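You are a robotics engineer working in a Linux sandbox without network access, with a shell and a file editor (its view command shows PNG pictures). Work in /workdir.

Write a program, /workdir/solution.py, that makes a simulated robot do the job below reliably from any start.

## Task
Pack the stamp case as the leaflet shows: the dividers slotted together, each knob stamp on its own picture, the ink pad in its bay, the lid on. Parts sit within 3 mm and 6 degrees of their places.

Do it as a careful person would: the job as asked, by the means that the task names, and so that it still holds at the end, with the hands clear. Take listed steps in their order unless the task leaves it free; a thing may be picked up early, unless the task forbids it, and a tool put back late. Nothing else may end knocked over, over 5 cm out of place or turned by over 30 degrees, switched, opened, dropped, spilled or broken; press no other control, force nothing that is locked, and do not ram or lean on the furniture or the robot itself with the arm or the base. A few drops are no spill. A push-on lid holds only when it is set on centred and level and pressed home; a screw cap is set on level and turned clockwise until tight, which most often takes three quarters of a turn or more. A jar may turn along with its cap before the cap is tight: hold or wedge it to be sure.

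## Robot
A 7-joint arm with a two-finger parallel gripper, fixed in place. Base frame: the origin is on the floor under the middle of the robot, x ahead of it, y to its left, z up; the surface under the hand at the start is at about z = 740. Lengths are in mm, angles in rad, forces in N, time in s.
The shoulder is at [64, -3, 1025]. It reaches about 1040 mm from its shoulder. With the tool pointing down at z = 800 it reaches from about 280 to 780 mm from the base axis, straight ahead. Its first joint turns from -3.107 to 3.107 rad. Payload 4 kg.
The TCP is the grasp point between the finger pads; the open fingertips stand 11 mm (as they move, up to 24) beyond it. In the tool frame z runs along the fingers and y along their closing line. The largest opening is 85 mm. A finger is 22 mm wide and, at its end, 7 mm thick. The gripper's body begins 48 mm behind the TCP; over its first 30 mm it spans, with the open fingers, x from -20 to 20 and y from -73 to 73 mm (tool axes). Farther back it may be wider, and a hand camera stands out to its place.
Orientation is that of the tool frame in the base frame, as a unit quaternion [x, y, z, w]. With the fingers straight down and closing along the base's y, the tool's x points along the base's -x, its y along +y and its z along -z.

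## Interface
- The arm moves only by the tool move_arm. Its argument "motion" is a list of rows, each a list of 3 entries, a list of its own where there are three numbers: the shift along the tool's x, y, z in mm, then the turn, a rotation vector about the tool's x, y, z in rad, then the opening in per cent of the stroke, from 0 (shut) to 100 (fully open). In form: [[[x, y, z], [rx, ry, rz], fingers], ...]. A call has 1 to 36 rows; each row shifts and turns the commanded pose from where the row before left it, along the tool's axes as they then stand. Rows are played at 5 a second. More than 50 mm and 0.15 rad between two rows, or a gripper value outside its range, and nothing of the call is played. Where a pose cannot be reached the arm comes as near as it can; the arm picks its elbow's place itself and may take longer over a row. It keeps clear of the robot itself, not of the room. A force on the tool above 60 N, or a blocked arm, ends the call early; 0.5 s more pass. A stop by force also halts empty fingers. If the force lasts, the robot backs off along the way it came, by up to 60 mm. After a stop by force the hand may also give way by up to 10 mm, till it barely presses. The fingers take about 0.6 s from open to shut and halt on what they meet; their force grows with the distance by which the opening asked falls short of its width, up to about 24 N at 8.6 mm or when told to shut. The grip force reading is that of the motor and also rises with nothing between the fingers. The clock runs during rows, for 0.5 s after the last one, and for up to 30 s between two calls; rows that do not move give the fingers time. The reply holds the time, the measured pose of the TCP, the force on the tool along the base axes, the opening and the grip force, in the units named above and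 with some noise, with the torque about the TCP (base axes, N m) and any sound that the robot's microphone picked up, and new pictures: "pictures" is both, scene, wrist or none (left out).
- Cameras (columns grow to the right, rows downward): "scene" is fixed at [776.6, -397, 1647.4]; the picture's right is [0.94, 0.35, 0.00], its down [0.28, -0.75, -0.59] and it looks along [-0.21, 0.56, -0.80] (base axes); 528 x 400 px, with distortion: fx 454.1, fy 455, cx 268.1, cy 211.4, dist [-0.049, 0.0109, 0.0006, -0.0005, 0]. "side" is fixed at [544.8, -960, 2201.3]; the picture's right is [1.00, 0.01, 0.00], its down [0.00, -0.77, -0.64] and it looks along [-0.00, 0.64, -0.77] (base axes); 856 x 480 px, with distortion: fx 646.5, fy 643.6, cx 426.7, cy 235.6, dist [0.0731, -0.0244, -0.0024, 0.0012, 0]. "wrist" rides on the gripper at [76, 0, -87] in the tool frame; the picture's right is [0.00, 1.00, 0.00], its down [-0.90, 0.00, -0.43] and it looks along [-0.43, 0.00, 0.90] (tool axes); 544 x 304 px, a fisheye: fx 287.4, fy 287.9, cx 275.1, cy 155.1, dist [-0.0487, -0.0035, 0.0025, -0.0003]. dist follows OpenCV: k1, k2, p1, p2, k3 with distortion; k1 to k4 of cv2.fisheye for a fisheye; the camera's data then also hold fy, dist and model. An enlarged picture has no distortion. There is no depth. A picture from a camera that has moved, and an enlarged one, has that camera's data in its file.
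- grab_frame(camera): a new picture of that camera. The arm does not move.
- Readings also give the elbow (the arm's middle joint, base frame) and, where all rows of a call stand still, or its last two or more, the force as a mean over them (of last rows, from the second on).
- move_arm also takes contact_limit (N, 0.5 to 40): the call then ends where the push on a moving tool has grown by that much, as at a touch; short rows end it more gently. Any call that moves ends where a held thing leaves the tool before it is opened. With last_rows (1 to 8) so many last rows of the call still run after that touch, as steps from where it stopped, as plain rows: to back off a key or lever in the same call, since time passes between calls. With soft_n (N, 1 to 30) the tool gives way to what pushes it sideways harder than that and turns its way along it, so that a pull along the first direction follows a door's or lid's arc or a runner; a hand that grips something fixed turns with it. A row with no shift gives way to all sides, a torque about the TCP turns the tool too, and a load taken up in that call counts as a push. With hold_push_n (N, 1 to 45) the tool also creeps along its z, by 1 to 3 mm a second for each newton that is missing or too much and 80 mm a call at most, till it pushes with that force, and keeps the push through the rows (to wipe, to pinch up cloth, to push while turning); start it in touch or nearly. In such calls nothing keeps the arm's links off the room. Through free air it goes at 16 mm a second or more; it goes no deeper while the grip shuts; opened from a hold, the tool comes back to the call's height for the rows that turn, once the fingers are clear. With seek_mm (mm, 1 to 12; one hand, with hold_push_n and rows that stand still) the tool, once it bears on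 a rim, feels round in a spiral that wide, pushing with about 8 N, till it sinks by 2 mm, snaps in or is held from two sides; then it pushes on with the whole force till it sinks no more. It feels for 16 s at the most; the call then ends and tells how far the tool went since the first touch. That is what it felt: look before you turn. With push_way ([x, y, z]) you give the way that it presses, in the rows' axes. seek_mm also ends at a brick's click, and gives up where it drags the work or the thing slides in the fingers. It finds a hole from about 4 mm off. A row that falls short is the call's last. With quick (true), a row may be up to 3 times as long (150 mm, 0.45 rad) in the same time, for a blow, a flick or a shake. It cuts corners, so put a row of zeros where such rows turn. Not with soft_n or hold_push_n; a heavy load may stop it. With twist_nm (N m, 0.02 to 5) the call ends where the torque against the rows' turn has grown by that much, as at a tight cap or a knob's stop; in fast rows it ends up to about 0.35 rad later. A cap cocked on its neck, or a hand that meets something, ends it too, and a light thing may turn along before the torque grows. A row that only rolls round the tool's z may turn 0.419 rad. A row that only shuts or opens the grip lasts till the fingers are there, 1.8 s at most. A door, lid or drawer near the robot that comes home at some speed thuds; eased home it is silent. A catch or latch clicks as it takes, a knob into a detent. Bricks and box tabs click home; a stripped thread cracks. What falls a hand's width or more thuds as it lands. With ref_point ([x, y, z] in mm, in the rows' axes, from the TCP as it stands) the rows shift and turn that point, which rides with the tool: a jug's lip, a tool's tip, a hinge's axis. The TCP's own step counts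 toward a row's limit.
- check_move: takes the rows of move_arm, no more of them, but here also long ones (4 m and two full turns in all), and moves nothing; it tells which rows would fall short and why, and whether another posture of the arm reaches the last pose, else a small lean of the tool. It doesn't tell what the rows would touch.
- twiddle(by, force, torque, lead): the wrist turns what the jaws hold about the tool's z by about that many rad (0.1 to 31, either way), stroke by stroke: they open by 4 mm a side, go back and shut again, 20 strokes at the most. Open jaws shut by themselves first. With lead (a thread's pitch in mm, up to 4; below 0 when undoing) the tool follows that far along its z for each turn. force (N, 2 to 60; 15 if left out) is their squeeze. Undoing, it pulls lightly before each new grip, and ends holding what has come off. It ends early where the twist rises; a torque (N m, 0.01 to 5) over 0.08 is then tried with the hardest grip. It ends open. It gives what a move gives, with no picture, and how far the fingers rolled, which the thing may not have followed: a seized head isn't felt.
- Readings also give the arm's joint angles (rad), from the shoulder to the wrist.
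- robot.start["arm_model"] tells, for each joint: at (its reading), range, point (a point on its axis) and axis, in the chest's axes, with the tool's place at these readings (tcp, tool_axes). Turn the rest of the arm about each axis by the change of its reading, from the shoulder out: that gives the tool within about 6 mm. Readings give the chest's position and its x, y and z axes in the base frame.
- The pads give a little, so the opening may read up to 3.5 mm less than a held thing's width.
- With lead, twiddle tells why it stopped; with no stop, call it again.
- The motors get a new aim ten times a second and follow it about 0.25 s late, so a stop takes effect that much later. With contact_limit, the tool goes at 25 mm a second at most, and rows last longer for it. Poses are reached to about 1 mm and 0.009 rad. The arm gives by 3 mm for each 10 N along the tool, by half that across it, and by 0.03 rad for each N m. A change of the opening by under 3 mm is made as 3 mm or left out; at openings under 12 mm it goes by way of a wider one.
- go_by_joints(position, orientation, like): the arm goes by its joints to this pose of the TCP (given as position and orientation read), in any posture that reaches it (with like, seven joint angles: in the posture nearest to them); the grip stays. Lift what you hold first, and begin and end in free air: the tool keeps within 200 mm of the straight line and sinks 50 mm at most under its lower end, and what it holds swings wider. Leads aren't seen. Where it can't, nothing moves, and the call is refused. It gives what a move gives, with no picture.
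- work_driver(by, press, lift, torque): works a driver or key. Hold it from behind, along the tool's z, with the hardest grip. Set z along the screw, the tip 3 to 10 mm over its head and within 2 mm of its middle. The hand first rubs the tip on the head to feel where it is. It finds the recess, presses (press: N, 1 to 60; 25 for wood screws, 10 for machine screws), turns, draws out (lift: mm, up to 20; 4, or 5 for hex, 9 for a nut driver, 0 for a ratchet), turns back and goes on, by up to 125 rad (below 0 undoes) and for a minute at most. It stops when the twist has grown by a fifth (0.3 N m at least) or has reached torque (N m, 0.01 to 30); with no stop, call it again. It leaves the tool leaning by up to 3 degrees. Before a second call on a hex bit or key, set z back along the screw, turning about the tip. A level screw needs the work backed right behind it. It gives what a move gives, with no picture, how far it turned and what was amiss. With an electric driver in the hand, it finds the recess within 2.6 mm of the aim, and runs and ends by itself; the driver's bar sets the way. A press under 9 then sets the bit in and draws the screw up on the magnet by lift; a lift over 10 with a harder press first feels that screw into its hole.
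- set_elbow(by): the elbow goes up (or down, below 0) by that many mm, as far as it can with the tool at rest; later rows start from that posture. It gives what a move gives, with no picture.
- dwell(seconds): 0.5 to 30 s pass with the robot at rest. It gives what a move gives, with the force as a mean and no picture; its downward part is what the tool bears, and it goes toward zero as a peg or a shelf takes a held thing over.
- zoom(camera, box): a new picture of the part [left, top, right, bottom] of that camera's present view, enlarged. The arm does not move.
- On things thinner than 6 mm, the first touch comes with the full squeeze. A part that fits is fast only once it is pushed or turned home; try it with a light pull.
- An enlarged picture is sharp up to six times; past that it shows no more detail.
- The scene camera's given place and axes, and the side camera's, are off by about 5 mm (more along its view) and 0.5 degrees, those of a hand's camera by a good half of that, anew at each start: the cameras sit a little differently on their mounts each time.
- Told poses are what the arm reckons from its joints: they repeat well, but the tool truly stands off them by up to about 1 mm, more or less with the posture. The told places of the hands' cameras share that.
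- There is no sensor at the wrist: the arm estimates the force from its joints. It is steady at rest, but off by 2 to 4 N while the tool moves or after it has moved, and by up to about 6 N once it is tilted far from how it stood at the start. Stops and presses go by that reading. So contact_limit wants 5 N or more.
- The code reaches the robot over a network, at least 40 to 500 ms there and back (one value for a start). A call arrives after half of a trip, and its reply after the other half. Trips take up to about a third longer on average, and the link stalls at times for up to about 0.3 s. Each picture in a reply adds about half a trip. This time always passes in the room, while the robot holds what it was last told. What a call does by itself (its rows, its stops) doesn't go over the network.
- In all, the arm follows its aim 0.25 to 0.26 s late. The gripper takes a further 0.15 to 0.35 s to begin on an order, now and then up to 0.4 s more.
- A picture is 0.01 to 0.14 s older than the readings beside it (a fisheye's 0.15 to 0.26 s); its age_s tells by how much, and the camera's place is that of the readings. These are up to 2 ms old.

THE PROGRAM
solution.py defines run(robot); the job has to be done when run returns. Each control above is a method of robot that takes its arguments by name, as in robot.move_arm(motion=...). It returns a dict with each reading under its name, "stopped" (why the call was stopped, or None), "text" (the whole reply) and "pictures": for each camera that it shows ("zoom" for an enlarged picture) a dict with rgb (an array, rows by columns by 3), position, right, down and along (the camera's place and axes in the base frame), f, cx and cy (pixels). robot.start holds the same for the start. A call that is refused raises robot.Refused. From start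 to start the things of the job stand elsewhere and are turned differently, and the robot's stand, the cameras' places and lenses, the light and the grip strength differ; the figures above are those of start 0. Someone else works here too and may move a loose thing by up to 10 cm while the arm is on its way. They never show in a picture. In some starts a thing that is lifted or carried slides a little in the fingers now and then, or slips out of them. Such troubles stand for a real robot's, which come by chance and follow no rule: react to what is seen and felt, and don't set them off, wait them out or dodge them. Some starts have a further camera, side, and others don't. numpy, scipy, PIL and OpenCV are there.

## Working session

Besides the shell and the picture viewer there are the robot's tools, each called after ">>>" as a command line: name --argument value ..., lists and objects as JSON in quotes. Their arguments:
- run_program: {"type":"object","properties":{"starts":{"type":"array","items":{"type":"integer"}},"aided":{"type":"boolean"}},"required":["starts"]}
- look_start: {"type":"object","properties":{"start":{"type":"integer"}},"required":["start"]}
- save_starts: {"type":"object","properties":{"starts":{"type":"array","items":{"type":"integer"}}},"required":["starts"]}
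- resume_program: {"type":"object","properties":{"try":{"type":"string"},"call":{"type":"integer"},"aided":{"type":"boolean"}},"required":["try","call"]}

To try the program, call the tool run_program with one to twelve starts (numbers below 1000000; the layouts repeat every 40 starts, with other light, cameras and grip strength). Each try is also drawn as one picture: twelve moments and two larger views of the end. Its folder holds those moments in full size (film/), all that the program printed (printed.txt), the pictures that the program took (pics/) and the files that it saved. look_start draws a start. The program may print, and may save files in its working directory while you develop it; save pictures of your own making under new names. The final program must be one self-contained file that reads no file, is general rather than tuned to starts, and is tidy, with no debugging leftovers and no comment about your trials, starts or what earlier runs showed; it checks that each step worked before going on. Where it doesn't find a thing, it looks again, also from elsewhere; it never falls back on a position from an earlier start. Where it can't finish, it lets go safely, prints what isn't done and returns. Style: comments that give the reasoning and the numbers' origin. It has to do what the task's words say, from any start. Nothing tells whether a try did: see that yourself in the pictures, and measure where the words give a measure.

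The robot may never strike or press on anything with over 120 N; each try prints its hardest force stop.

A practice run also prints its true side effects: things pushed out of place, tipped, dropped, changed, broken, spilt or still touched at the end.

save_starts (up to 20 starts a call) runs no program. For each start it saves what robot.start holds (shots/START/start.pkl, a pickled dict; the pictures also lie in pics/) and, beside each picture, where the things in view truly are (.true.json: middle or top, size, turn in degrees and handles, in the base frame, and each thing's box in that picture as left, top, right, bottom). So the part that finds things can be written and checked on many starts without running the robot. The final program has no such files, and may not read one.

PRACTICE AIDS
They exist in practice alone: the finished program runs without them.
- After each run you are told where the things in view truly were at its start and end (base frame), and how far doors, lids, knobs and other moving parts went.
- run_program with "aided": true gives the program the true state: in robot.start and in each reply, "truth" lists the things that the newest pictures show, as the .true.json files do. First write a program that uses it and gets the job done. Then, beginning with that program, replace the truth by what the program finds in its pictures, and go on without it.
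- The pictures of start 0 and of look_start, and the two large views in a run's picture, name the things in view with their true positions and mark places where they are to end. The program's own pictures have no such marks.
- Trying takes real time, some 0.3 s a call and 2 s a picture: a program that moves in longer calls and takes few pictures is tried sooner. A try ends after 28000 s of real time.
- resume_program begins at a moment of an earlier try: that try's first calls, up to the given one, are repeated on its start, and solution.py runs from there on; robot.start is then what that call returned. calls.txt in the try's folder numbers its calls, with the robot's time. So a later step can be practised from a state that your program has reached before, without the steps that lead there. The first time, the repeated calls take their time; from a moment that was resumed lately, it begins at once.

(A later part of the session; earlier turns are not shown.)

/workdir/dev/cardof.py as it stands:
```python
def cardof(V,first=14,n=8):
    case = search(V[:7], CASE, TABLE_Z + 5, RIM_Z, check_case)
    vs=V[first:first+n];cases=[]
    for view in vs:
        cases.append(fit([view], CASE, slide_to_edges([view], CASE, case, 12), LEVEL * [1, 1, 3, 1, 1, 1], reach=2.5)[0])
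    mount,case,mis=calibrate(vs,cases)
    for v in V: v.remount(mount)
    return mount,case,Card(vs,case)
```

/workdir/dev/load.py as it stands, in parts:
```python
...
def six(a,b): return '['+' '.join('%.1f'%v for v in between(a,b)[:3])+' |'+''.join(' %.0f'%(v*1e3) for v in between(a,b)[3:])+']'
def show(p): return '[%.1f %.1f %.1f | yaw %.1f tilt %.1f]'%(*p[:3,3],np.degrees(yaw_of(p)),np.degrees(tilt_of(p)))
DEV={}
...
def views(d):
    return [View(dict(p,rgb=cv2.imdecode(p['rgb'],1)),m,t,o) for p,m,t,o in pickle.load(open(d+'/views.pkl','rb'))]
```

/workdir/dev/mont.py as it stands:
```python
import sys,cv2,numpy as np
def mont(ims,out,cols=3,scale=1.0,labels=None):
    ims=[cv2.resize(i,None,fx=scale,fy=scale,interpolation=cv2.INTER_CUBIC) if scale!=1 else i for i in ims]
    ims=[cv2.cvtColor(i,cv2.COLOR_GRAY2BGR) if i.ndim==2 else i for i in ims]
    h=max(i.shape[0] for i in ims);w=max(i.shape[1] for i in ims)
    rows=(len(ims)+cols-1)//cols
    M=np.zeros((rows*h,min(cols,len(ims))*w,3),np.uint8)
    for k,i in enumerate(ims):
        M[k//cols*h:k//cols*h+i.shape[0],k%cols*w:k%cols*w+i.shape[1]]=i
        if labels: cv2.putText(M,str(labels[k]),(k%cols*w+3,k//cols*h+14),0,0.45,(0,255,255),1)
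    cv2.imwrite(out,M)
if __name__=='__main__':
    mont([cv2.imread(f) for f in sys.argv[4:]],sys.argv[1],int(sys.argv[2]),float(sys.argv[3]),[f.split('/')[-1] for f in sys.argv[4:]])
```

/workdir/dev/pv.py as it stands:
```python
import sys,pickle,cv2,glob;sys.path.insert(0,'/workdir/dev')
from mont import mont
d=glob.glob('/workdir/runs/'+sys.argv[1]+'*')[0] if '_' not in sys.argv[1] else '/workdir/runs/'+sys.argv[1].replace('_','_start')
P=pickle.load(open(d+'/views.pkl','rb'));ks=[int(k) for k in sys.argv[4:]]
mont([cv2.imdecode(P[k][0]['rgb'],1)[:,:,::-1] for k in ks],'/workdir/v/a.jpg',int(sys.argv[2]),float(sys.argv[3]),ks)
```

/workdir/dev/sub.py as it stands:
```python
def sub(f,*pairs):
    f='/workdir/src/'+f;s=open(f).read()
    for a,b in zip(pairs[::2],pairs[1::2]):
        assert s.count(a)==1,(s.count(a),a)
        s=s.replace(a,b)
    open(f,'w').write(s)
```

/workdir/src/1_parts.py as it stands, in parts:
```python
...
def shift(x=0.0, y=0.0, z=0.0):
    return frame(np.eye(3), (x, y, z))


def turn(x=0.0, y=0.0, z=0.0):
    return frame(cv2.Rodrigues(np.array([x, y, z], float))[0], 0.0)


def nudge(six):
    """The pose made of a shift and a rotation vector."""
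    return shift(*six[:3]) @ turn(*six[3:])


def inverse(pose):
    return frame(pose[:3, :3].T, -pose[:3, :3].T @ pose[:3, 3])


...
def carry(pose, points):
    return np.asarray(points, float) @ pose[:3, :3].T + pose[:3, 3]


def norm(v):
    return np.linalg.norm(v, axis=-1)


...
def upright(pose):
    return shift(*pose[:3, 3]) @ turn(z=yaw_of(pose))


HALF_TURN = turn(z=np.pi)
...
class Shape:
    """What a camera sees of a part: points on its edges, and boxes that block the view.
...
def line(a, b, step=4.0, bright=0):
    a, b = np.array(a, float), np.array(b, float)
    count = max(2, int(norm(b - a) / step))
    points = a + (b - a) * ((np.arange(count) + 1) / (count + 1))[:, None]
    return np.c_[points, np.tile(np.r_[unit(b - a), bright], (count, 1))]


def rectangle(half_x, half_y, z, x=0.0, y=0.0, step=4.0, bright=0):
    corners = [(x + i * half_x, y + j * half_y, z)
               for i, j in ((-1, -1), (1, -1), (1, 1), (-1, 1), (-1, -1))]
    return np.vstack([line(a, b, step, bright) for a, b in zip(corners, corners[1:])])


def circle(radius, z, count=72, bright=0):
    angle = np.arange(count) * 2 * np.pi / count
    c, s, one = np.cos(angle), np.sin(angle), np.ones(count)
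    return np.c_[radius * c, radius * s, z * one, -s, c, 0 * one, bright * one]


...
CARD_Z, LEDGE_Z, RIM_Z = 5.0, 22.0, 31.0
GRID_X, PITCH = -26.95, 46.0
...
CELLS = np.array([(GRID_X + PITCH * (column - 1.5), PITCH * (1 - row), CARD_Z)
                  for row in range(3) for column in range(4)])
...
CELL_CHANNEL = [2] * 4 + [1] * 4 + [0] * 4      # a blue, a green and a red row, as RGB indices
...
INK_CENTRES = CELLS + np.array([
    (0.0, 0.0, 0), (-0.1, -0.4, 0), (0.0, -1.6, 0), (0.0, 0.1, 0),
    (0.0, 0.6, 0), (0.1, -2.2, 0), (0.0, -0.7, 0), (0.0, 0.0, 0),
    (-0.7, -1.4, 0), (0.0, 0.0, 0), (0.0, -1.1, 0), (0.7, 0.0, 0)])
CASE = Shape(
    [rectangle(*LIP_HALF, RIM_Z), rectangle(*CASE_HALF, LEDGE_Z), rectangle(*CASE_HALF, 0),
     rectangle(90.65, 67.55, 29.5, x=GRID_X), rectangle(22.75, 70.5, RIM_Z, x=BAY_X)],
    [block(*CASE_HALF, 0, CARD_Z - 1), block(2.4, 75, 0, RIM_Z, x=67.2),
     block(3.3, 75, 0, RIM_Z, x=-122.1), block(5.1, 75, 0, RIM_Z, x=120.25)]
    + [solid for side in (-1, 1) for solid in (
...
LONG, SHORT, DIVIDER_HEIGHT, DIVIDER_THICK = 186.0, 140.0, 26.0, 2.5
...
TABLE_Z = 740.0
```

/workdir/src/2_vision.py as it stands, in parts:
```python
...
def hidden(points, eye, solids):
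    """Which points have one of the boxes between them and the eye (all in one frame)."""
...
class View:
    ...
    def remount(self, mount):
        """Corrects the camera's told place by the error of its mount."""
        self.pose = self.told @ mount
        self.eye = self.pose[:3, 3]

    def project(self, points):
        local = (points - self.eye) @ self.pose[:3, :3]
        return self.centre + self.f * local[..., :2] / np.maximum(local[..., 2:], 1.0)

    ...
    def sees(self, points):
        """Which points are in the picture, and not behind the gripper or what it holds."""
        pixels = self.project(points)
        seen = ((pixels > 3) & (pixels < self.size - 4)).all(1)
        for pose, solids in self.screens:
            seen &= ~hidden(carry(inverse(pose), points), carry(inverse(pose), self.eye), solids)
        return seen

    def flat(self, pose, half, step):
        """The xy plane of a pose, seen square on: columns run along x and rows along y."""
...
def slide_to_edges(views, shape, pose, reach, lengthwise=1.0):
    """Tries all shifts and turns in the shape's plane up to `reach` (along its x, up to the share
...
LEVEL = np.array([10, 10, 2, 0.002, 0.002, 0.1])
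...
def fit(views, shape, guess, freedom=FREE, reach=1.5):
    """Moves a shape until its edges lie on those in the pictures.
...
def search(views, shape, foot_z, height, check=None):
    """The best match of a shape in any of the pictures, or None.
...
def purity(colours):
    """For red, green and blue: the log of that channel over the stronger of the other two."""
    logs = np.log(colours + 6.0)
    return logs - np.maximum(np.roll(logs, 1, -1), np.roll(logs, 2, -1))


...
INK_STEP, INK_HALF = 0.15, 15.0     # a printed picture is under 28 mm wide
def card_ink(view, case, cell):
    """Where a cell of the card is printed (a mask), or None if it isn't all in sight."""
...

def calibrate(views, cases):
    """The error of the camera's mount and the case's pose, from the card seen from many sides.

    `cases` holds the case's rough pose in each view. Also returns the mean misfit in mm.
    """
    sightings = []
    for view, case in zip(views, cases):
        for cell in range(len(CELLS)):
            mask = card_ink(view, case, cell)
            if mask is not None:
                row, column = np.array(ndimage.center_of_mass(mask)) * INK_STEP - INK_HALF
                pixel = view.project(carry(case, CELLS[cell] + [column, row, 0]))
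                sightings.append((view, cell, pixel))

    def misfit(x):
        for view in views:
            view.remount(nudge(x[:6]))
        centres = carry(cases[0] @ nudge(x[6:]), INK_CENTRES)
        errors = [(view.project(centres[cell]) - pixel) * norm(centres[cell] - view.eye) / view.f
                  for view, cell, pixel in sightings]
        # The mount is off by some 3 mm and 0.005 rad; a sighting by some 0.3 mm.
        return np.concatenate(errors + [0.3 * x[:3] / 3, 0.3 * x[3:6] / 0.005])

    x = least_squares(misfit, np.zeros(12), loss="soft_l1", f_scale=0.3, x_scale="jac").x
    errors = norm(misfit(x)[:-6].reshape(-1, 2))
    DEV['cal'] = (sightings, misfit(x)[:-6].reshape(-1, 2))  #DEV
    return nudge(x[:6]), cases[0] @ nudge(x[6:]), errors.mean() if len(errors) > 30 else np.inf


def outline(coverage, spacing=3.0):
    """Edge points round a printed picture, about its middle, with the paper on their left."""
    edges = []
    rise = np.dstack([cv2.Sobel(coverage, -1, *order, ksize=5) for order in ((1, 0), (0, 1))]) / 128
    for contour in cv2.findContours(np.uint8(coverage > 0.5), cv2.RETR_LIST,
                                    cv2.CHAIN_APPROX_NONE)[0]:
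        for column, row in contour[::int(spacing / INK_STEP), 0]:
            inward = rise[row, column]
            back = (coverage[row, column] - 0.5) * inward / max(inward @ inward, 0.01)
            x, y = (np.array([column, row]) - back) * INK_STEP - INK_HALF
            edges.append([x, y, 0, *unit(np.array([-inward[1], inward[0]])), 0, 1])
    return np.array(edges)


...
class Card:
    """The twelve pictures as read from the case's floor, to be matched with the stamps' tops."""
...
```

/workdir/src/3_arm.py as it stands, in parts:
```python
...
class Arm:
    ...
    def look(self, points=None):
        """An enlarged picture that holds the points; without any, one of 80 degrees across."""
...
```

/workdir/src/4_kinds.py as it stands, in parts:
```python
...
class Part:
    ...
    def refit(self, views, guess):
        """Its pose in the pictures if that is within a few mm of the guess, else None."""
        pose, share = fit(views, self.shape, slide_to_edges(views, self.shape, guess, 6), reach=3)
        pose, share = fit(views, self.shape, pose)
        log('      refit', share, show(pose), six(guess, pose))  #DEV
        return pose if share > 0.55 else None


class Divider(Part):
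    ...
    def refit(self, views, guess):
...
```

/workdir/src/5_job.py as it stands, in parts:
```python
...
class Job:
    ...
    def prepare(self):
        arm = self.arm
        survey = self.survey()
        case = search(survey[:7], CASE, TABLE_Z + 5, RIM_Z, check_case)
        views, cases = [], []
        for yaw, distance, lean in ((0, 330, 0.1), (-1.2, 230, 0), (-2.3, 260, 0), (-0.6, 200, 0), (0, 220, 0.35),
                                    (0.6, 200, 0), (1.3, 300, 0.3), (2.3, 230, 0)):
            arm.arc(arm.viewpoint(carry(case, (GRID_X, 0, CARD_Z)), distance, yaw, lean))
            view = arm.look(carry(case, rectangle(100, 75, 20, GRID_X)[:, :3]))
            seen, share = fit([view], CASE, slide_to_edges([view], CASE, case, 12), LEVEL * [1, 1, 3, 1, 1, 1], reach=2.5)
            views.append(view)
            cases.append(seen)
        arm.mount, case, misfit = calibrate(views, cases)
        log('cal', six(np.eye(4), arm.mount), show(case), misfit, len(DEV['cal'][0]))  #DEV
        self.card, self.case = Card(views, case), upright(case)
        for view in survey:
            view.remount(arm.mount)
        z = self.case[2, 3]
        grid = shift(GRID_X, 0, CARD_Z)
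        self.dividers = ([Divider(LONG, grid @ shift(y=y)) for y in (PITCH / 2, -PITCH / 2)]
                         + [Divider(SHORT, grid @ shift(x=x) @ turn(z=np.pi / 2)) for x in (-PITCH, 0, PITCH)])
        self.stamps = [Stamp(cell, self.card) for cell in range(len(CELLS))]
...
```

```bash
cd /workdir && cat runs/018_start0/log.txt | head -90
```

```text
c46 v21 cal [0.7 1.0 1.6 | -0 5 0] [603.3 276.9 748.8 | yaw -44.8 tilt 0.5] 0.55 52
c46 v21 rack [698.1 -33.6 749.0 | yaw -44.7 tilt 0.0] pad [468.5 200.1 750.4 | yaw -73.9 tilt 0.0] lid [843.9 101.0 748.6 | yaw -44.7 tilt 0.1] [1.06 1.04 0.9 ]
c46 v21 spotted 12
c48 v22       disc diamond [0.98 1.   0.61] [528.7 458.1 750.1 | yaw 135.8 tilt 0.3]
c48 v22       disc diamond [0.97 1.   0.14] [511.1 440.9 756.4 | yaw 135.6 tilt 29.2]
c50 v23       disc cloud [0.98 1.   0.62] [428.3 460.4 749.8 | yaw 40.8 tilt 0.3]
c50 v23       disc cloud [0.97 1.   0.18] [412.8 442.1 755.9 | yaw 39.5 tilt 28.6]
c50 v23       disc cloud [0.95 0.75 0.24] [433.6 466.4 759.4 | yaw 40.8 tilt 6.0]
c50 v23       disc cloud [0.93 0.75 0.09] [413.5 439.1 772.1 | yaw 38.3 tilt 35.0]
c50 v23       disc cloud [0.91 0.76 0.28] [434.3 465.9 762.6 | yaw 41.0 tilt 5.0]
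c50 v23       disc cloud [0.91 0.83 0.22] [413.3 443.5 771.6 | yaw 38.3 tilt 31.3]
c50 v23       disc cloud [0.99 0.78 0.43] [427.3 466.0 754.4 | yaw 40.3 tilt 5.6]
c50 v23       disc cloud [0.97 1.   0.19] [412.8 442.1 755.9 | yaw 38.9 tilt 28.6]
c52 v24       disc blossom [0.94 1.   0.6 ] [319.1 464.6 749.5 | yaw 153.6 tilt 0.3]
c52 v24       disc blossom [0.97 1.   0.32] [306.5 444.5 755.5 | yaw 152.9 tilt 28.3]
c52 v24       disc blossom [0.96 0.81 0.36] [316.7 470.1 754.4 | yaw 153.0 tilt 6.1]
c52 v24       disc blossom [0.96 0.81 0.21] [311.2 441.4 761.4 | yaw 155.5 tilt 31.1]
c52 v24       disc blossom [0.96 0.79 0.38] [316.5 470.0 754.4 | yaw 153.3 tilt 6.1]
c52 v24       disc blossom [0.97 1.   0.29] [306.5 444.5 755.5 | yaw 153.3 tilt 28.3]
c54 v25       disc raindrop [0.99 1.   0.65] [272.7 409.7 749.6 | yaw -61.1 tilt 0.3]
c54 v25       disc raindrop [0.97 1.   0.14] [260.7 390.0 755.3 | yaw -59.2 tilt 27.5]
c54 v25       disc raindrop [0.94 0.68 0.21] [278.7 416.3 760.9 | yaw -59.8 tilt 6.8]
c54 v25       disc raindrop [0.96 0.78 0.07] [258.7 387.5 772.5 | yaw -55.6 tilt 35.5]
c54 v25       disc raindrop [0.99 1.   0.69] [272.7 409.7 749.6 | yaw -60.7 tilt 0.3]
c54 v25       disc raindrop [0.97 1.   0.15] [260.7 389.9 755.3 | yaw -58.9 tilt 27.6]
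c56 v26       disc note [0.97 1.   0.64] [196.3 377.6 749.7 | yaw 110.1 tilt 0.5]
c56 v26       disc note [0.97 1.   0.24] [188.2 356.7 755.0 | yaw 112.4 tilt 26.7]
c56 v26       disc note [0.97 1.   0.62] [196.2 377.7 749.7 | yaw 109.4 tilt 0.3]
c56 v26       disc note [0.97 1.   0.28] [188.2 356.7 755.1 | yaw 112.5 tilt 26.8]
c58 v27       disc sun [0.91 1.   0.64] [149.7 426.9 749.6 | yaw 6.8 tilt 0.1]
c58 v27       disc sun [0.96 1.   0.25] [145.2 404.5 755.1 | yaw 144.3 tilt 27.0]
c58 v27       disc sun [0.88 0.61 0.44] [149.3 431.1 759.1 | yaw 141.1 tilt 1.6]
c58 v27       disc sun [0.88 0.62 0.14] [153.1 404.8 766.4 | yaw -33.8 tilt 28.8]
c58 v27       disc sun [0.95 0.79 0.31] [147.9 432.8 755.1 | yaw 51.2 tilt 5.9]
c58 v27       disc sun [0.96 1.   0.25] [145.2 404.5 755.2 | yaw 144.0 tilt 27.1]
c60 v28       disc arrow [0.96 1.   0.58] [287.9 293.0 749.4 | yaw 82.7 tilt 0.4]
c60 v28       disc arrow [0.95 1.   0.19] [272.7 275.4 755.0 | yaw 85.8 tilt 27.4]
c62 v29       disc spruce [0.97 1.   0.67] [323.9 358.8 750.0 | yaw -65.1 tilt 0.3]
c62 v29       disc spruce [0.95 1.   0.22] [309.6 340.6 755.7 | yaw -61.5 tilt 27.5]
c62 v29       disc spruce [0.97 1.   0.65] [324.0 358.9 750.0 | yaw -64.8 tilt 0.3]
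c62 v29       disc spruce [0.95 1.   0.19] [309.6 340.5 755.7 | yaw -62.0 tilt 27.5]
c62 v29       disc spruce [0.95 0.79 0.19] [326.1 367.6 760.6 | yaw -63.9 tilt 7.2]
c62 v29       disc spruce [0.92 0.82 0.35] [320.9 364.1 754.6 | yaw -66.4 tilt 6.5]
c62 v29       disc spruce [0.95 1.   0.17] [309.6 340.5 755.7 | yaw -61.6 tilt 27.5]
c64 v30       disc apple [0.99 1.   0.62] [418.1 338.7 749.6 | yaw 114.7 tilt 0.2]
c64 v30       disc apple [0.99 1.   0.18] [399.9 323.2 755.5 | yaw 117.4 tilt 28.2]
c64 v30       disc apple [0.97 0.83 0.31] [421.3 343.9 757.6 | yaw 115.7 tilt 4.5]
c64 v30       disc apple [0.94 0.81 0.18] [400.8 321.5 764.9 | yaw 119.4 tilt 32.0]
c64 v30       disc apple [0.98 0.81 0.29] [415.4 343.9 753.8 | yaw 114.0 tilt 6.6]
c64 v30       disc apple [0.99 1.   0.22] [400.0 323.1 755.5 | yaw 116.9 tilt 28.2]
c66 v31       disc lightning [0.89 1.   0.57] [351.6 532.2 749.5 | yaw -143.1 tilt 0.3]
c66 v31       disc lightning [0.86 1.   0.19] [339.9 511.4 755.6 | yaw -146.0 tilt 28.4]
c66 v31       disc lightning [0.8  0.61 0.54] [352.1 535.8 758.7 | yaw -145.3 tilt 0.9]
c66 v31       disc lightning [0.8  0.79 0.24] [343.8 508.4 761.7 | yaw 32.5 tilt 31.9]
c68 v32       disc crown [0.96 1.   0.64] [409.3 609.0 749.7 | yaw -4.3 tilt 0.3]
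c68 v32       disc crown [0.93 1.   0.12] [396.9 588.3 756.0 | yaw -6.3 tilt 28.8]
c68 v32       disc crown [0.86 0.72 0.33] [414.6 600.8 756.3 | yaw -3.1 tilt 12.9]
c68 v32       disc crown [0.84 0.75 0.15] [392.9 599.7 759.6 | yaw -6.7 tilt 24.1]
c68 v32       disc crown [0.89 0.69 0.19] [396.9 590.7 771.4 | yaw -8.4 tilt 30.6]
c70 v33       disc clover [0.92 1.   0.61] [460.0 544.2 749.8 | yaw -47.0 tilt 0.2]
c70 v33       disc clover [0.88 1.   0.24] [445.3 525.0 756.1 | yaw -45.8 tilt 28.8]
c70 v33       disc clover [0.89 0.79 0.49] [458.3 549.3 754.1 | yaw -48.5 tilt 5.6]
c70 v33       disc clover [0.84 0.81 0.26] [448.9 521.5 761.7 | yaw -43.5 tilt 31.9]
c70 v33       disc clover [0.9  0.79 0.54] [459.2 549.8 754.4 | yaw -48.9 tilt 5.5]
c70 v33       disc clover [0.88 1.   0.24] [445.4 524.9 756.0 | yaw -45.8 tilt 28.8]
c70 v33 long divider
c74 v35       ends 4.4 15.59
c74 v35       refit 0.93 [726.9 -10.7 752.8 | yaw -44.7 tilt 0.2] [4.4 3.5 -0.2 | 1 -4 1]
c74 v35    grip 0.0 2.5 [2.4, -1.3] [0, 0]
c76 v36       ends -1.0 8.79
c76 v36       refit 0.9 [725.9 -10.3 754.3 | yaw -44.7 tilt 0.4] [-1.0 -0.4 1.5 | 1 11 -1]
c79 v36       settle 2 0.54
c81 v36    gripped 2.4 [0.2 -0.6 0.4 | -3 -1 -1]
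c84 v37       ends -0.8 5.86
c84 v37       refit 0.88 [594.3 319.9 814.9 | yaw 135.4 tilt 0.2] [-0.9 -1.0 0.0 | -0 6 -0]
c84 v37    in hand long divider 2.4 [-0.9 -1.0 0.0 | -0 6 -0]
c85 v38       case 0.84 [0.6 0.2 1.0 | 0 0 2]
c91 v38       settle 4 0.43
c92 v38    STOP stopped in row 12: the force on the tool changed by as much as was ask [617.0 295.3 798.6 | yaw -44.5 tilt 179.2] [-0.4  2.2  2.1] 2.4
c92 v38    down [-0.4 -0.0 10.5 | -5 -7 2] [0.  0.1 1.1]
c92 v38 FAIL long divider it didn't go in
c100 v41 long divider
c105 v43       ends 4.2 14.45
c105 v43       refit 0.87 [750.1 12.7 751.9 | yaw -44.7 tilt 0.3] [4.4 3.5 -1.1 | 4 -1 1]
c105 v43    grip 0.0 2.5 [2.3, -1.2] [0, 0]
c107 v44       ends -1.6 7.05
c107 v44       refit 0.78 [748.7 13.6 751.7 | yaw -44.7 tilt 0.3] [-1.7 -0.3 -0.2 | -0 -3 0]
c109 v44       settle 1 0.73
c111 v44    gripped 2.4 [-0.0 -0.4 -0.9 | 3 -5 2]
c114 v45       ends -0.6 5.34
```

```bash
cd /workdir && cat > /tmp/t.py <<'E'
exec(open('dev/load.py').read());exec(open('dev/cardof.py').read())
for r in ('018_start0','017_start0'):
    V=views('runs/'+r)
    for v in V: v.remount(np.eye(4))
    m,c,card=cardof(V)
    S,E=DEV['cal'];print(six(np.eye(4),m),show(c))
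    for k in range(14,22):
        print(k,[(cell,*np.round(e,1).tolist()) for (v,cell,p),e in zip(S,E) if v is V[k]])
E
python3 /tmp/t.py; python3 dev/pv.py 018_0 4 0.7 14 15 16 17 18 19 20 21; grep -n "" runs/018_start0/calls.txt | sed -n 28,48p | cut -c1-200
```

```text
[0.7 1.2 1.3 | -0 5 0] [603.3 276.9 749.1 | yaw -44.8 tilt 0.5]
14 [(0, -0.0, -0.5), (1, 0.2, 0.3), (3, 0.0, 0.5), (4, 0.2, 0.1), (5, 0.1, 0.2), (6, -0.1, 0.2), (8, 0.2, 0.0), (9, -0.0, -0.0), (10, -0.2, 0.1)]
15 [(0, -0.7, -0.2), (7, -0.9, -6.1), (8, -0.0, -0.0), (9, -0.1, 0.5)]
16 [(0, -0.5, 0.1), (1, -0.0, -0.2), (2, 0.0, 0.3), (3, -0.1, 0.2), (4, -0.3, -0.3), (5, -0.2, 0.0), (6, 0.1, 0.2), (7, -1.7, -0.5), (8, -0.3, -0.1), (10, 0.2, 0.4)]
17 [(0, 0.3, 0.5), (8, 0.8, 0.3), (9, 0.4, 0.5)]
18 [(0, -0.5, -0.1), (9, 0.4, 0.4), (10, 0.2, 0.4), (11, 0.2, 0.6)]
19 [(0, -0.3, -1.0), (9, 0.3, -0.1), (10, -0.1, -0.2), (11, -0.2, 0.1)]
20 [(0, 0.2, -0.0), (1, 0.0, -0.0), (2, 0.2, -0.2), (3, 0.0, -0.1), (4, 0.1, -0.0), (5, 0.0, -0.0), (6, 0.1, -0.2), (8, 0.0, 0.0), (10, 0.1, -0.3)]
21 [(0, -0.3, 0.1), (1, -0.2, -0.1), (2, -0.1, -0.3), (3, 0.2, -0.2), (5, -0.1, -0.1), (6, 0.1, -0.2), (8, 0.0, 0.1), (10, 0.3, -0.2)]
[1.2 2.1 2.2 | 4 3 -0] [603.5 277.0 748.6 | yaw -44.8 tilt 0.3]
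14 [(0, -0.0, -0.5), (1, 0.2, 0.3), (3, 0.0, 0.5), (4, 0.2, 0.2), (5, 0.1, 0.3), (6, -0.0, 0.3), (7, 1.7, -3.3), (8, 0.1, 0.3), (9, -0.0, 0.2), (10, -0.1, 0.3)]
15 [(0, -1.0, -0.4), (8, 0.2, -0.0), (9, 0.1, 0.1)]
16 [(0, -0.4, 0.4), (1, -0.1, -0.1), (2, -0.1, 0.2), (3, -0.2, 0.1), (4, -0.1, -0.1), (5, -0.2, 0.0), (6, 0.0, 0.1), (7, -1.8, -0.7), (8, 0.0, -0.1), (10, 0.1, 0.2)]
17 [(0, 0.1, 0.1), (4, 0.5, 0.0), (5, 0.3, -0.1), (6, 0.1, 0.2), (8, 0.5, 0.1), (9, 0.2, 0.0)]
18 [(10, -0.3, -0.1), (11, -0.2, 0.1)]
19 [(2, 0.0, -0.2), (3, -0.0, -0.1), (6, -0.1, -0.0), (7, -0.4, 0.1)]
20 [(0, 0.1, -0.3), (1, -0.1, -0.2), (2, 0.1, -0.4), (3, 0.0, -0.3), (4, -0.0, -0.3), (5, -0.1, -0.2), (6, -0.0, -0.3), (8, -0.1, -0.3), (10, 0.0, -0.4)]
21 [(0, -0.2, 0.3), (1, -0.2, 0.1), (2, -0.1, 0.0), (3, 0.2, 0.1), (5, -0.1, 0.1), (6, 0.2, 0.0), (8, -0.0, 0.2), (10, 0.3, 0.0)]
28:28 35.1 s zoom
29:29 36.9 s move_arm
30:30 37.1 s zoom
31:31 47.5 s move_arm
32:32 47.8 s zoom
33:33 51.7 s move_arm
34:34 52.0 s zoom
35:35 55.5 s move_arm
36:36 55.7 s zoom
37:37 60.6 s move_arm
38:38 60.9 s zoom
39:39 63.6 s move_arm
40:40 63.8 s zoom
41:41 66.5 s move_arm
42:42 66.7 s zoom
43:43 69.7 s move_arm
44:44 69.9 s zoom
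45:45 73.5 s move_arm
46:46 73.7 s zoom
47:47 101.1 s move_arm
48:48 101.3 s zoom
```

View /workdir/v/a.jpg

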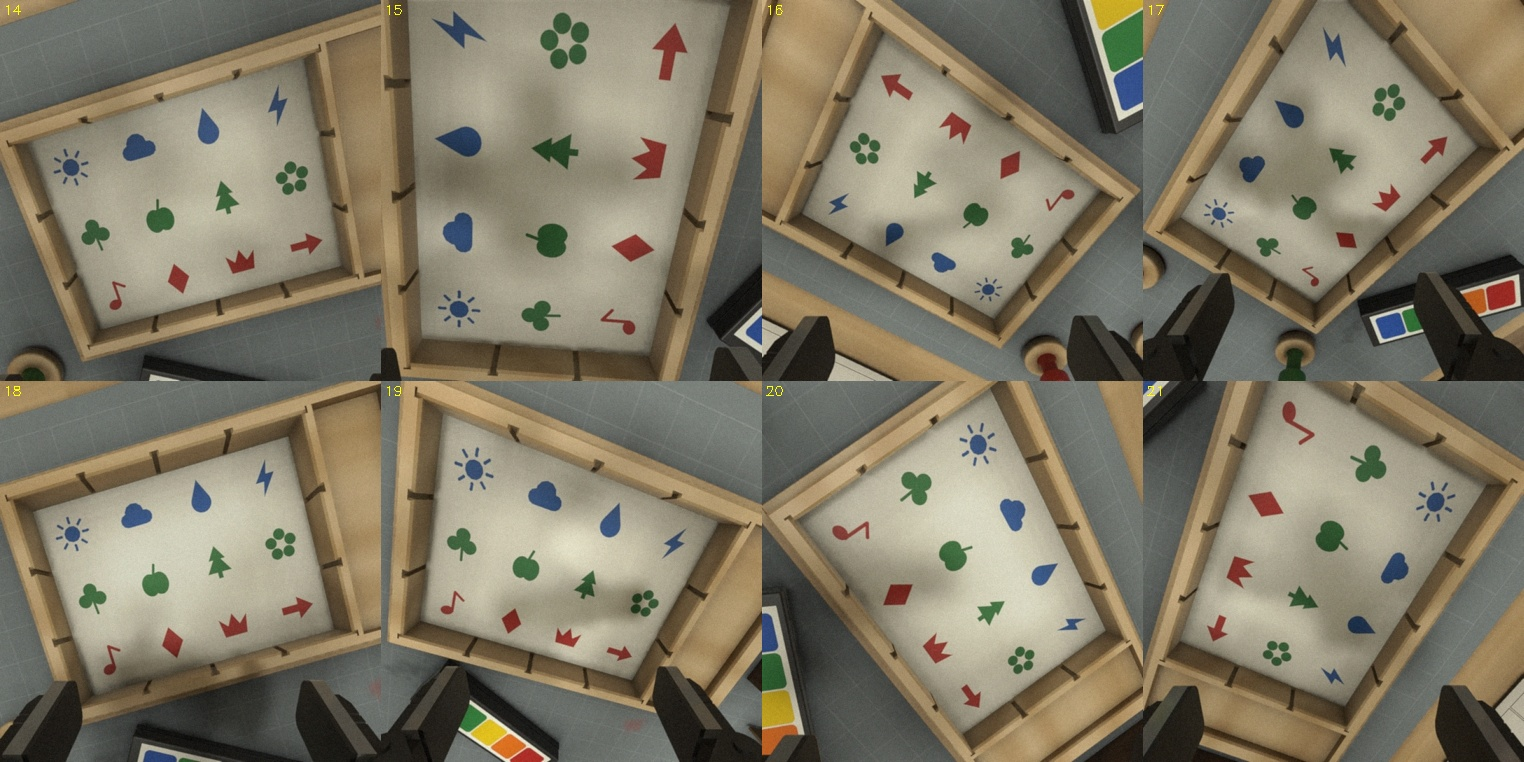

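```bash
cd /workdir && cat > /tmp/t.py <<'E'
exec(open('dev/load.py').read());exec(open('dev/cardof.py').read())
V=views('runs/018_start0')
for v in V: v.remount(np.eye(4))
case = search(V[:7], CASE, TABLE_Z + 5, RIM_Z, check_case);print(show(case))
ims=[]
for view in V[14:22]:
    p,s=fit([view], CASE, slide_to_edges([view], CASE, case, 12), LEVEL * [1, 1, 3, 1, 1, 1], reach=2.5)
    print(show(p),s)
    im=np.uint8(view.flat(p@shift(GRID_X,0,CARD_Z),110,0.4))
    for c in CELLS:
        u,v=(c[:2]-[GRID_X,0]+110)/0.4;cv2.rectangle(im,(int(u-37),int(v-37)),(int(u+37),int(v+37)),(255,0,255))
    ims.append(im[::-1,:,::-1])
mont(ims,'v/a.jpg',4,0.7,list(range(8)))
E
python3 /tmp/t.py
```

```text
[603.3 276.0 742.4 | yaw -44.7 tilt 0.0]
[598.4 279.4 741.1 | yaw -44.7 tilt 0.0] 0.7635270541082164
[598.3 279.0 740.5 | yaw -44.7 tilt 0.0] 0.7093425605536332
[604.8 280.7 742.9 | yaw -44.7 tilt 0.0] 0.6036585365853658
[597.2 279.3 741.3 | yaw -44.7 tilt 0.0] 0.5410628019323671
[604.8 274.1 741.3 | yaw -44.4 tilt 0.0] 0.6255144032921811
[601.6 271.4 742.7 | yaw -44.9 tilt 0.0] 0.4954954954954955
[602.8 281.2 741.4 | yaw -44.8 tilt 0.0] 0.6807228915662651
[602.4 279.7 743.6 | yaw -44.7 tilt 0.0] 0.6551020408163265
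```

View /workdir/v/a.jpg

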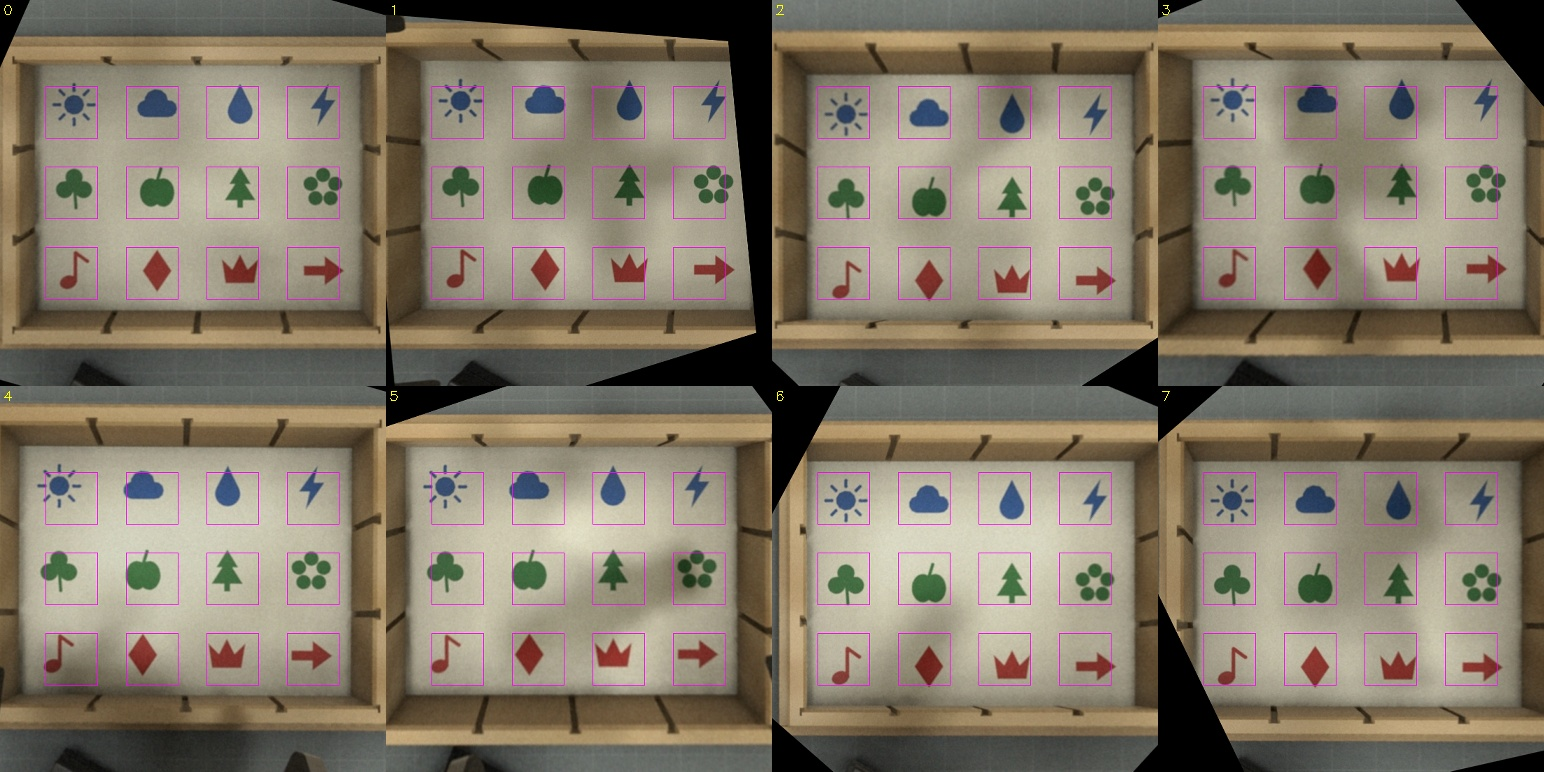

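```bash
cd /workdir && python3 - <<'E'
import sys;sys.path.insert(0,'dev')
from sub import sub
s=open('src/2_vision.py').read()
a=s.index('def calibrate(');b=s.index('def outline(')
s=s[:a]+'''def centre_on_card(view, case):
    """Shifts a rough pose of the case by up to 20 mm, until the blue and the green pictures lie in
    their cells. (The red row is left out, since the wood is reddish too.)"""
    ink = cv2.GaussianBlur(np.clip(purity(view.flat(case, 130, 1.0)), 0, 0.3), (0, 0), 4)
    merit = sum(ink[y:y + 41, x:x + 41, channel]
                for (x, y, _), channel in zip(np.int_(INK_CENTRES + 110.5), CELL_CHANNEL[:8]))
    return case @ shift(*np.array(cv2.minMaxLoc(merit)[3]) - 20)


def calibrate(views, case):
    """The error of the camera's mount and the case's pose, from the card seen from many sides.
    Also returns the mean misfit in mm."""
    sightings = []
    for view in views:
        rough = centre_on_card(view, case)
        for cell in range(len(CELLS)):
            mask = card_ink(view, rough, cell)
            if mask is not None:
                row, column = np.array(ndimage.center_of_mass(mask)) * INK_STEP - INK_HALF
                pixel = view.project(carry(rough, CELLS[cell] + [column, row, 0]))
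                sightings.append((view, cell, pixel))

    def misfit(x):
        for view in views:
            view.remount(nudge(x[:6]))
        centres = carry(case @ nudge(x[6:]), INK_CENTRES)
        errors = [(view.project(centres[cell]) - pixel) * norm(centres[cell] - view.eye) / view.f
                  for view, cell, pixel in sightings]
        # The mount is off by some 3 mm and 0.005 rad; a sighting by some 0.3 mm.
        return np.concatenate(errors + [0.3 * x[:3] / 3, 0.3 * x[3:6] / 0.005])

    x = least_squares(misfit, np.zeros(12), loss="soft_l1", f_scale=0.3, x_scale="jac").x
    errors = norm(misfit(x)[:-6].reshape(-1, 2))
    DEV['cal'] = (sightings, misfit(x)[:-6].reshape(-1, 2))  #DEV
    return nudge(x[:6]), case @ nudge(x[6:]), errors.mean() if len(errors) > 50 else np.inf


'''+s[b:]
open('src/2_vision.py','w').write(s)
sub('5_job.py','''        views, cases = [], []
''','''        views = []
''','''            view = arm.look(carry(case, rectangle(100, 75, 20, GRID_X)[:, :3]))
            seen, share = fit([view], CASE, slide_to_edges([view], CASE, case, 12), LEVEL * [1, 1, 3, 1, 1, 1], reach=2.5)
            views.append(view)
            cases.append(seen)
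        arm.mount, case, misfit = calibrate(views, cases)
''','''            views.append(arm.look(carry(case, rectangle(100, 75, 20, GRID_X)[:, :3])))
        arm.mount, case, misfit = calibrate(views, calibrate(views, case)[1])
''')
E
cat > dev/cardof.py <<'E'
def cardof(V,first=14,n=8):
    for v in V: v.remount(np.eye(4))
    case = search(V[:7], CASE, TABLE_Z + 5, RIM_Z, check_case)
    vs=V[first:first+n]
    mount,case,mis=calibrate(vs,calibrate(vs,case)[1]);DEV['mis']=mis
    for v in V: v.remount(mount)
    return mount,case,Card(vs,case)
E
cat > /tmp/t.py <<'E'
exec(open('dev/load.py').read());exec(open('dev/cardof.py').read())
for r,f in (('018_start0',14),('017_start0',14),('016_start0',7),('016_start3',7)):
    V=views('runs/'+r)
    t=time.process_time();m,c,card=cardof(V,f)
    S,E=DEV['cal'];print(six(np.eye(4),m),show(c),len(S),DEV['mis'],time.process_time()-t)
    for k in range(f,f+8):
        print(k,np.mean([e for (v,cell,p),e in zip(S,E) if v is V[k]],0),end=' ')
    print()
E
python3 /tmp/t.py; ls -d runs/*/views.pkl
```

```text
[1.5 1.9 2.5 | 3 2 0] [603.6 277.0 748.6 | yaw -44.8 tilt 0.2] 95 0.28532082934754716 8.557123207999998
14 [0.06 0.08] 15 [-0.21  0.13] 16 [-0.47  0.03] 17 [0.19 0.27] 18 [0.23 0.13] 19 [-0.02 -0.28] 20 [ 0.13 -0.12] 21 [-0.1 -0.2] 
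[1.5 1.9 2.7 | 4 2 2] [603.6 276.9 748.3 | yaw -44.9 tilt 0.2] 95 0.2312940923641829 8.665690677999999
14 [0.12 0.18] 15 [ 0.07 -0.05] 16 [-0.2   0.02] 17 [0.16 0.12] 18 [-0.18  0.02] 19 [ 0.03 -0.15] 20 [-0.02 -0.35] 21 [-0.01  0.14] 
[1.7 1.6 2.9 | 3 1 1] [603.5 277.1 748.1 | yaw -44.8 tilt 0.2] 95 0.22008302554033576 8.929468068000002
7 [-0.07  0.13] 8 [-0.08 -0.  ] 9 [-0.22  0.01] 10 [ 0.18 -0.1 ] 11 [0.1  0.15] 12 [-0.22  0.07] 13 [ 0.18 -0.16] 14 [ 0.1  -0.05] 
[3.2 0.9 -3.1 | -6 1 -1] [631.4 237.3 746.9 | yaw -45.5 tilt 0.1] 96 0.14063566858485885 8.750437336999997
7 [ 0.03 -0.03] 8 [-0.04  0.07] 9 [-0.1 -0. ] 10 [0.05 0.06] 11 [0.02 0.03] 12 [ 0.05 -0.08] 13 [0.03 0.02] 14 [-0.02 -0.08] 
runs/008_start3/views.pkl
runs/009_start3/views.pkl
runs/010_start3/views.pkl
runs/011_start3/views.pkl
runs/012_start3/views.pkl
runs/013_start3/views.pkl
runs/014_start3/views.pkl
runs/015_start3/views.pkl
runs/016_start0/views.pkl
runs/016_start3/views.pkl
runs/017_start0/views.pkl
runs/018_start0/views.pkl
```

```bash
cd /workdir && grep -v disc runs/018_start0/log.txt | sed -n 24,100p; python3 dev/pv.py 018_0 3 0.95 36 37 38 39 45 46
```

```text
c107 v44       ends -1.6 7.05
c107 v44       refit 0.78 [748.7 13.6 751.7 | yaw -44.7 tilt 0.3] [-1.7 -0.3 -0.2 | -0 -3 0]
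c109 v44       settle 1 0.73
c111 v44    gripped 2.4 [-0.0 -0.4 -0.9 | 3 -5 2]
c114 v45       ends -0.6 5.34
c114 v45       refit 0.82 [562.5 287.5 814.9 | yaw 135.4 tilt 0.1] [-0.6 -1.0 0.1 | 0 -2 1]
c114 v45    in hand long divider 2.4 [-0.6 -1.0 0.1 | 0 -2 1]
c115 v46       case 0.79 [-0.1 0.1 -0.4 | -0 -0 1]
c118 v46       settle 1 0.18
c119 v46    STOP stopped in row 7: the force on the tool changed by as much as was aske [584.4 263.7 810.7 | yaw -44.7 tilt 179.9] [1.6 1.6 1.6] 2.4
c119 v46    down [0.1 -0.5 21.4 | 1 2 2] [ 1.  -0.8 -0.1]
c119 v46 FAIL long divider it didn't go in
c129 v49 short divider
c134 v51       ends 4.4 20.81
c134 v51       refit 0.78 [703.5 -34.4 752.4 | yaw -44.8 tilt 0.4] [4.5 3.2 -0.6 | 7 1 -1]
c134 v51    grip 0.0 2.5 [2.4, 0.2] [0, 0]
c136 v52       ends -1.4 7.17
c136 v52       refit 0.92 [702.3 -33.8 753.4 | yaw -44.7 tilt 0.5] [-1.4 -0.4 1.1 | -0 -7 1]
c139 v52       settle 2 0.36
c141 v52    gripped 2.4 [0.1 -0.4 0.0 | 3 5 -1]
c144 v53       ends -0.8 6.64
c144 v53       refit 0.82 [545.4 322.4 814.5 | yaw -134.9 tilt 0.4] [-0.8 -0.1 -0.2 | 0 -2 2]
c144 v53    in hand short divider 2.4 [-0.8 -0.1 -0.2 | 0 -2 2]
c145 v54       case 0.76 [-0.6 0.7 -0.0 | -1 -0 -2]
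c147 v54    STOP stopped in row 7: the force on the tool changed by as much as was aske [552.1 329.2 820.2 | yaw 45.0 tilt 179.6] [2.2 2.3 1.1] 2.4
c147 v54 FAIL short divider something is in the way
c155 v57 short divider
c160 v59       ends 4.4 23.36
c160 v59       refit 0.84 [680.4 -58.1 752.5 | yaw -44.6 tilt 0.6] [4.6 3.1 -0.5 | 10 -4 2]
c160 v59    grip 0.0 2.5 [2.5, 0.3] [0, 0]
c162 v60       ends -1.6 7.81
c162 v60       refit 0.91 [678.9 -57.3 753.1 | yaw -44.7 tilt 0.8] [-1.6 -0.5 0.7 | 0 -5 -1]
c164 v60       settle 1 0.75
c166 v60    gripped 2.4 [1.5 0.1 0.7 | 3 -3 3]
c169 v61       ends -0.6 7.07
c169 v61       refit 0.87 [578.6 291.4 815.0 | yaw -135.2 tilt 0.2] [-0.8 -0.2 0.0 | 0 -2 -1]
c169 v61    in hand short divider 2.4 [-0.8 -0.2 0.0 | 0 -2 -1]
c170 v62       case 0.84 [-0.3 -0.2 -0.0 | -1 -1 2]
c174 v62       settle 2 0.29
c175 v62    STOP stopped in row 9: the force on the tool changed by as much as was aske [585.4 297.3 804.9 | yaw 45.2 tilt 179.6] [-0.1  1.1  3.4] 2.4
c175 v62    down [-0.6 -0.1 17.3 | 2 8 -1] [-1.   0.1  2.4]
c175 v62 FAIL short divider it didn't go in
```

View /workdir/v/a.jpg

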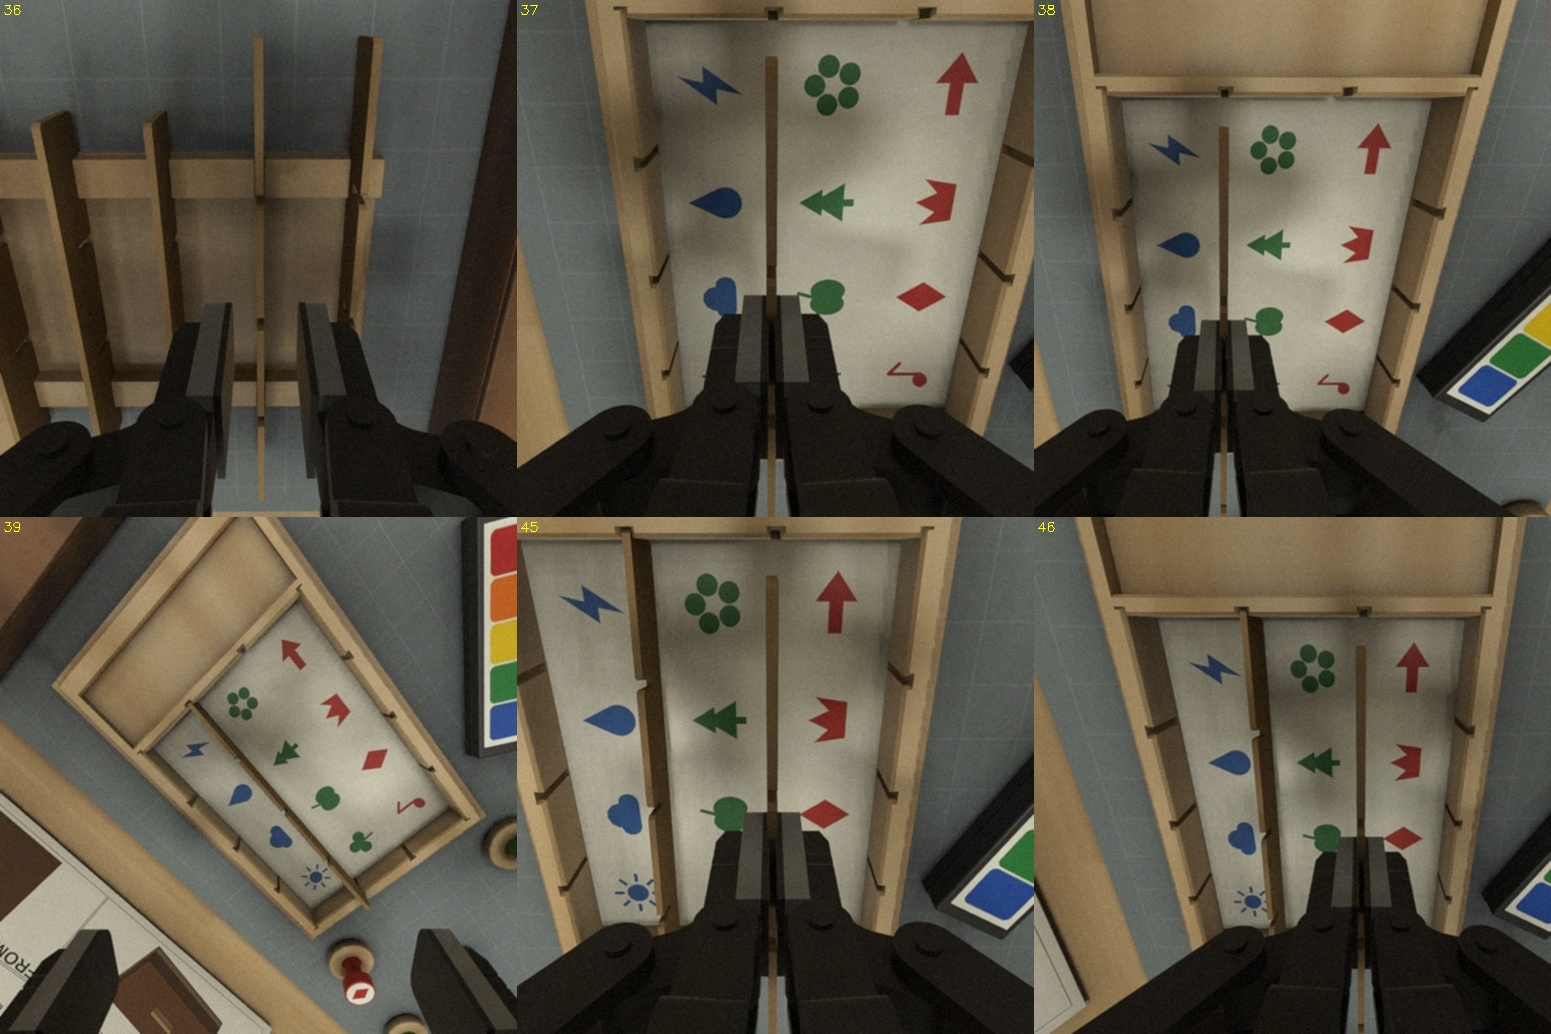

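```bash
cd /workdir && cat >> dev/load.py <<'E'
def crop(view,items,centre,half=40,k=6):
    c=np.round(view.project(np.array(centre,float))).astype(int)
    M=np.array([[k,0,-k*(c[0]-half)],[0,k,-k*(c[1]-half)]],float)
    im=cv2.warpAffine(np.uint8(np.clip(view.rgb[:,:,::-1]*1.3,0,255)),M,(2*half*k,2*half*k),flags=cv2.INTER_CUBIC)
    for shape,pose in items:
        W=carry(pose,shape.points);ok=view.sees(W)&~hidden(shape.points,carry(inverse(pose),view.eye),shape.solids)
        for u,v in (view.project(W[ok])-c+half)*k: cv2.circle(im,(int(round(u)),int(round(v))),1,(255,0,255),-1)
    return im
def P(x,y,z,yaw): return shift(x,y,z)@turn(z=np.radians(yaw))
E
cat > /tmp/t.py <<'E'
exec(open('dev/load.py').read());exec(open('dev/cardof.py').read())
V=views('runs/018_start0');bad=inverse(V[30].told)@V[30].pose
m,c,card=cardof(V);DEV['verbose']=1
S=Shape([CASE.edges]+card.outlines,CASE.solids)
G=Shape([line((GRID_X+93.4,y-1.6,z),(GRID_X+93.4,y+1.6,z),.5) for y in(23,-23) for z in (29.5,)])
d=Divider(LONG,np.eye(4));ims=[]
for mm in (bad,m):
    for v in V: v.remount(mm)
    for k in (37,38):
        cc,sh=fit([V[k]],S,slide_to_edges([V[k]],S,upright(c),3),LEVEL)
        c2,sh2=fit([V[k]],Shape(card.outlines,CASE.solids),cc,LEVEL)
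        p=d.refit([V[k]],P(594.3,319.9,814.9,135.4))
        print(k,show(cc),sh,six(cc,c2),six(cc@shift(GRID_X,23,CARD_Z)@HALF_TURN,p),six(V[k].tool,p))
        ims.append(crop(V[k],[(S,cc),(G,cc),(d.shape,p)],carry(cc,(58,23,29)),50,4))
mont(ims,'v/a.jpg',4,1,list(range(8)))
E
python3 /tmp/t.py
```

```text
      ends -4.263256414560601e-14 5.959537997841835
      refit 0.8699186991869918 [594.5 320.0 814.9 | yaw 135.4 tilt 0.1] [-0.1 -0.2 0.0 | -0 3 -0]
37 [603.9 276.7 749.7 | yaw -44.7 tilt 0.0] 0.8777173913043478 [-0.1 -0.0 -0.1 | -0 0 0] [10.2 -1.1 60.2 | -0 3 1] [-22.1 -0.6 33.6 | 1 -3133 -11]
      ends -4.263256414560601e-14 5.654550716280937
      refit 0.8617886178861789 [594.5 319.9 814.9 | yaw 135.4 tilt 0.2] [-0.1 -0.2 -0.0 | -0 4 0]
38 [604.0 276.6 749.7 | yaw -44.7 tilt 0.1] 0.8413654618473896 [-0.1 -0.0 -0.2 | -0 0 0] [10.3 -1.1 60.2 | 0 5 2] [-22.1 -0.6 33.7 | 1 -3132 -11]
      ends 0.7999999999999545 5.929412692785263
      refit 0.9230769230769231 [593.5 320.1 814.2 | yaw 135.4 tilt 0.3] [0.7 0.4 -0.7 | -0 5 -0]
37 [603.3 276.8 749.0 | yaw -44.7 tilt 0.0] 0.8935574229691877 [-0.1 -0.1 -0.2 | 0 -0 -0] [10.5 -0.9 60.3 | 0 5 2] [-22.9 -0.1 34.3 | 2 -3131 -11]
      ends 0.9999999999999538 5.624700710177422
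      refit 0.905982905982906 [593.5 320.1 814.2 | yaw 135.4 tilt 0.3] [0.7 0.4 -0.7 | -0 6 -0]
38 [603.4 276.8 749.0 | yaw -44.7 tilt 0.0] 0.837782340862423 [-0.1 -0.1 -0.3 | 0 -0 0] [10.5 -0.8 60.2 | 0 5 2] [-22.9 -0.1 34.3 | 2 -3130 -11]
```

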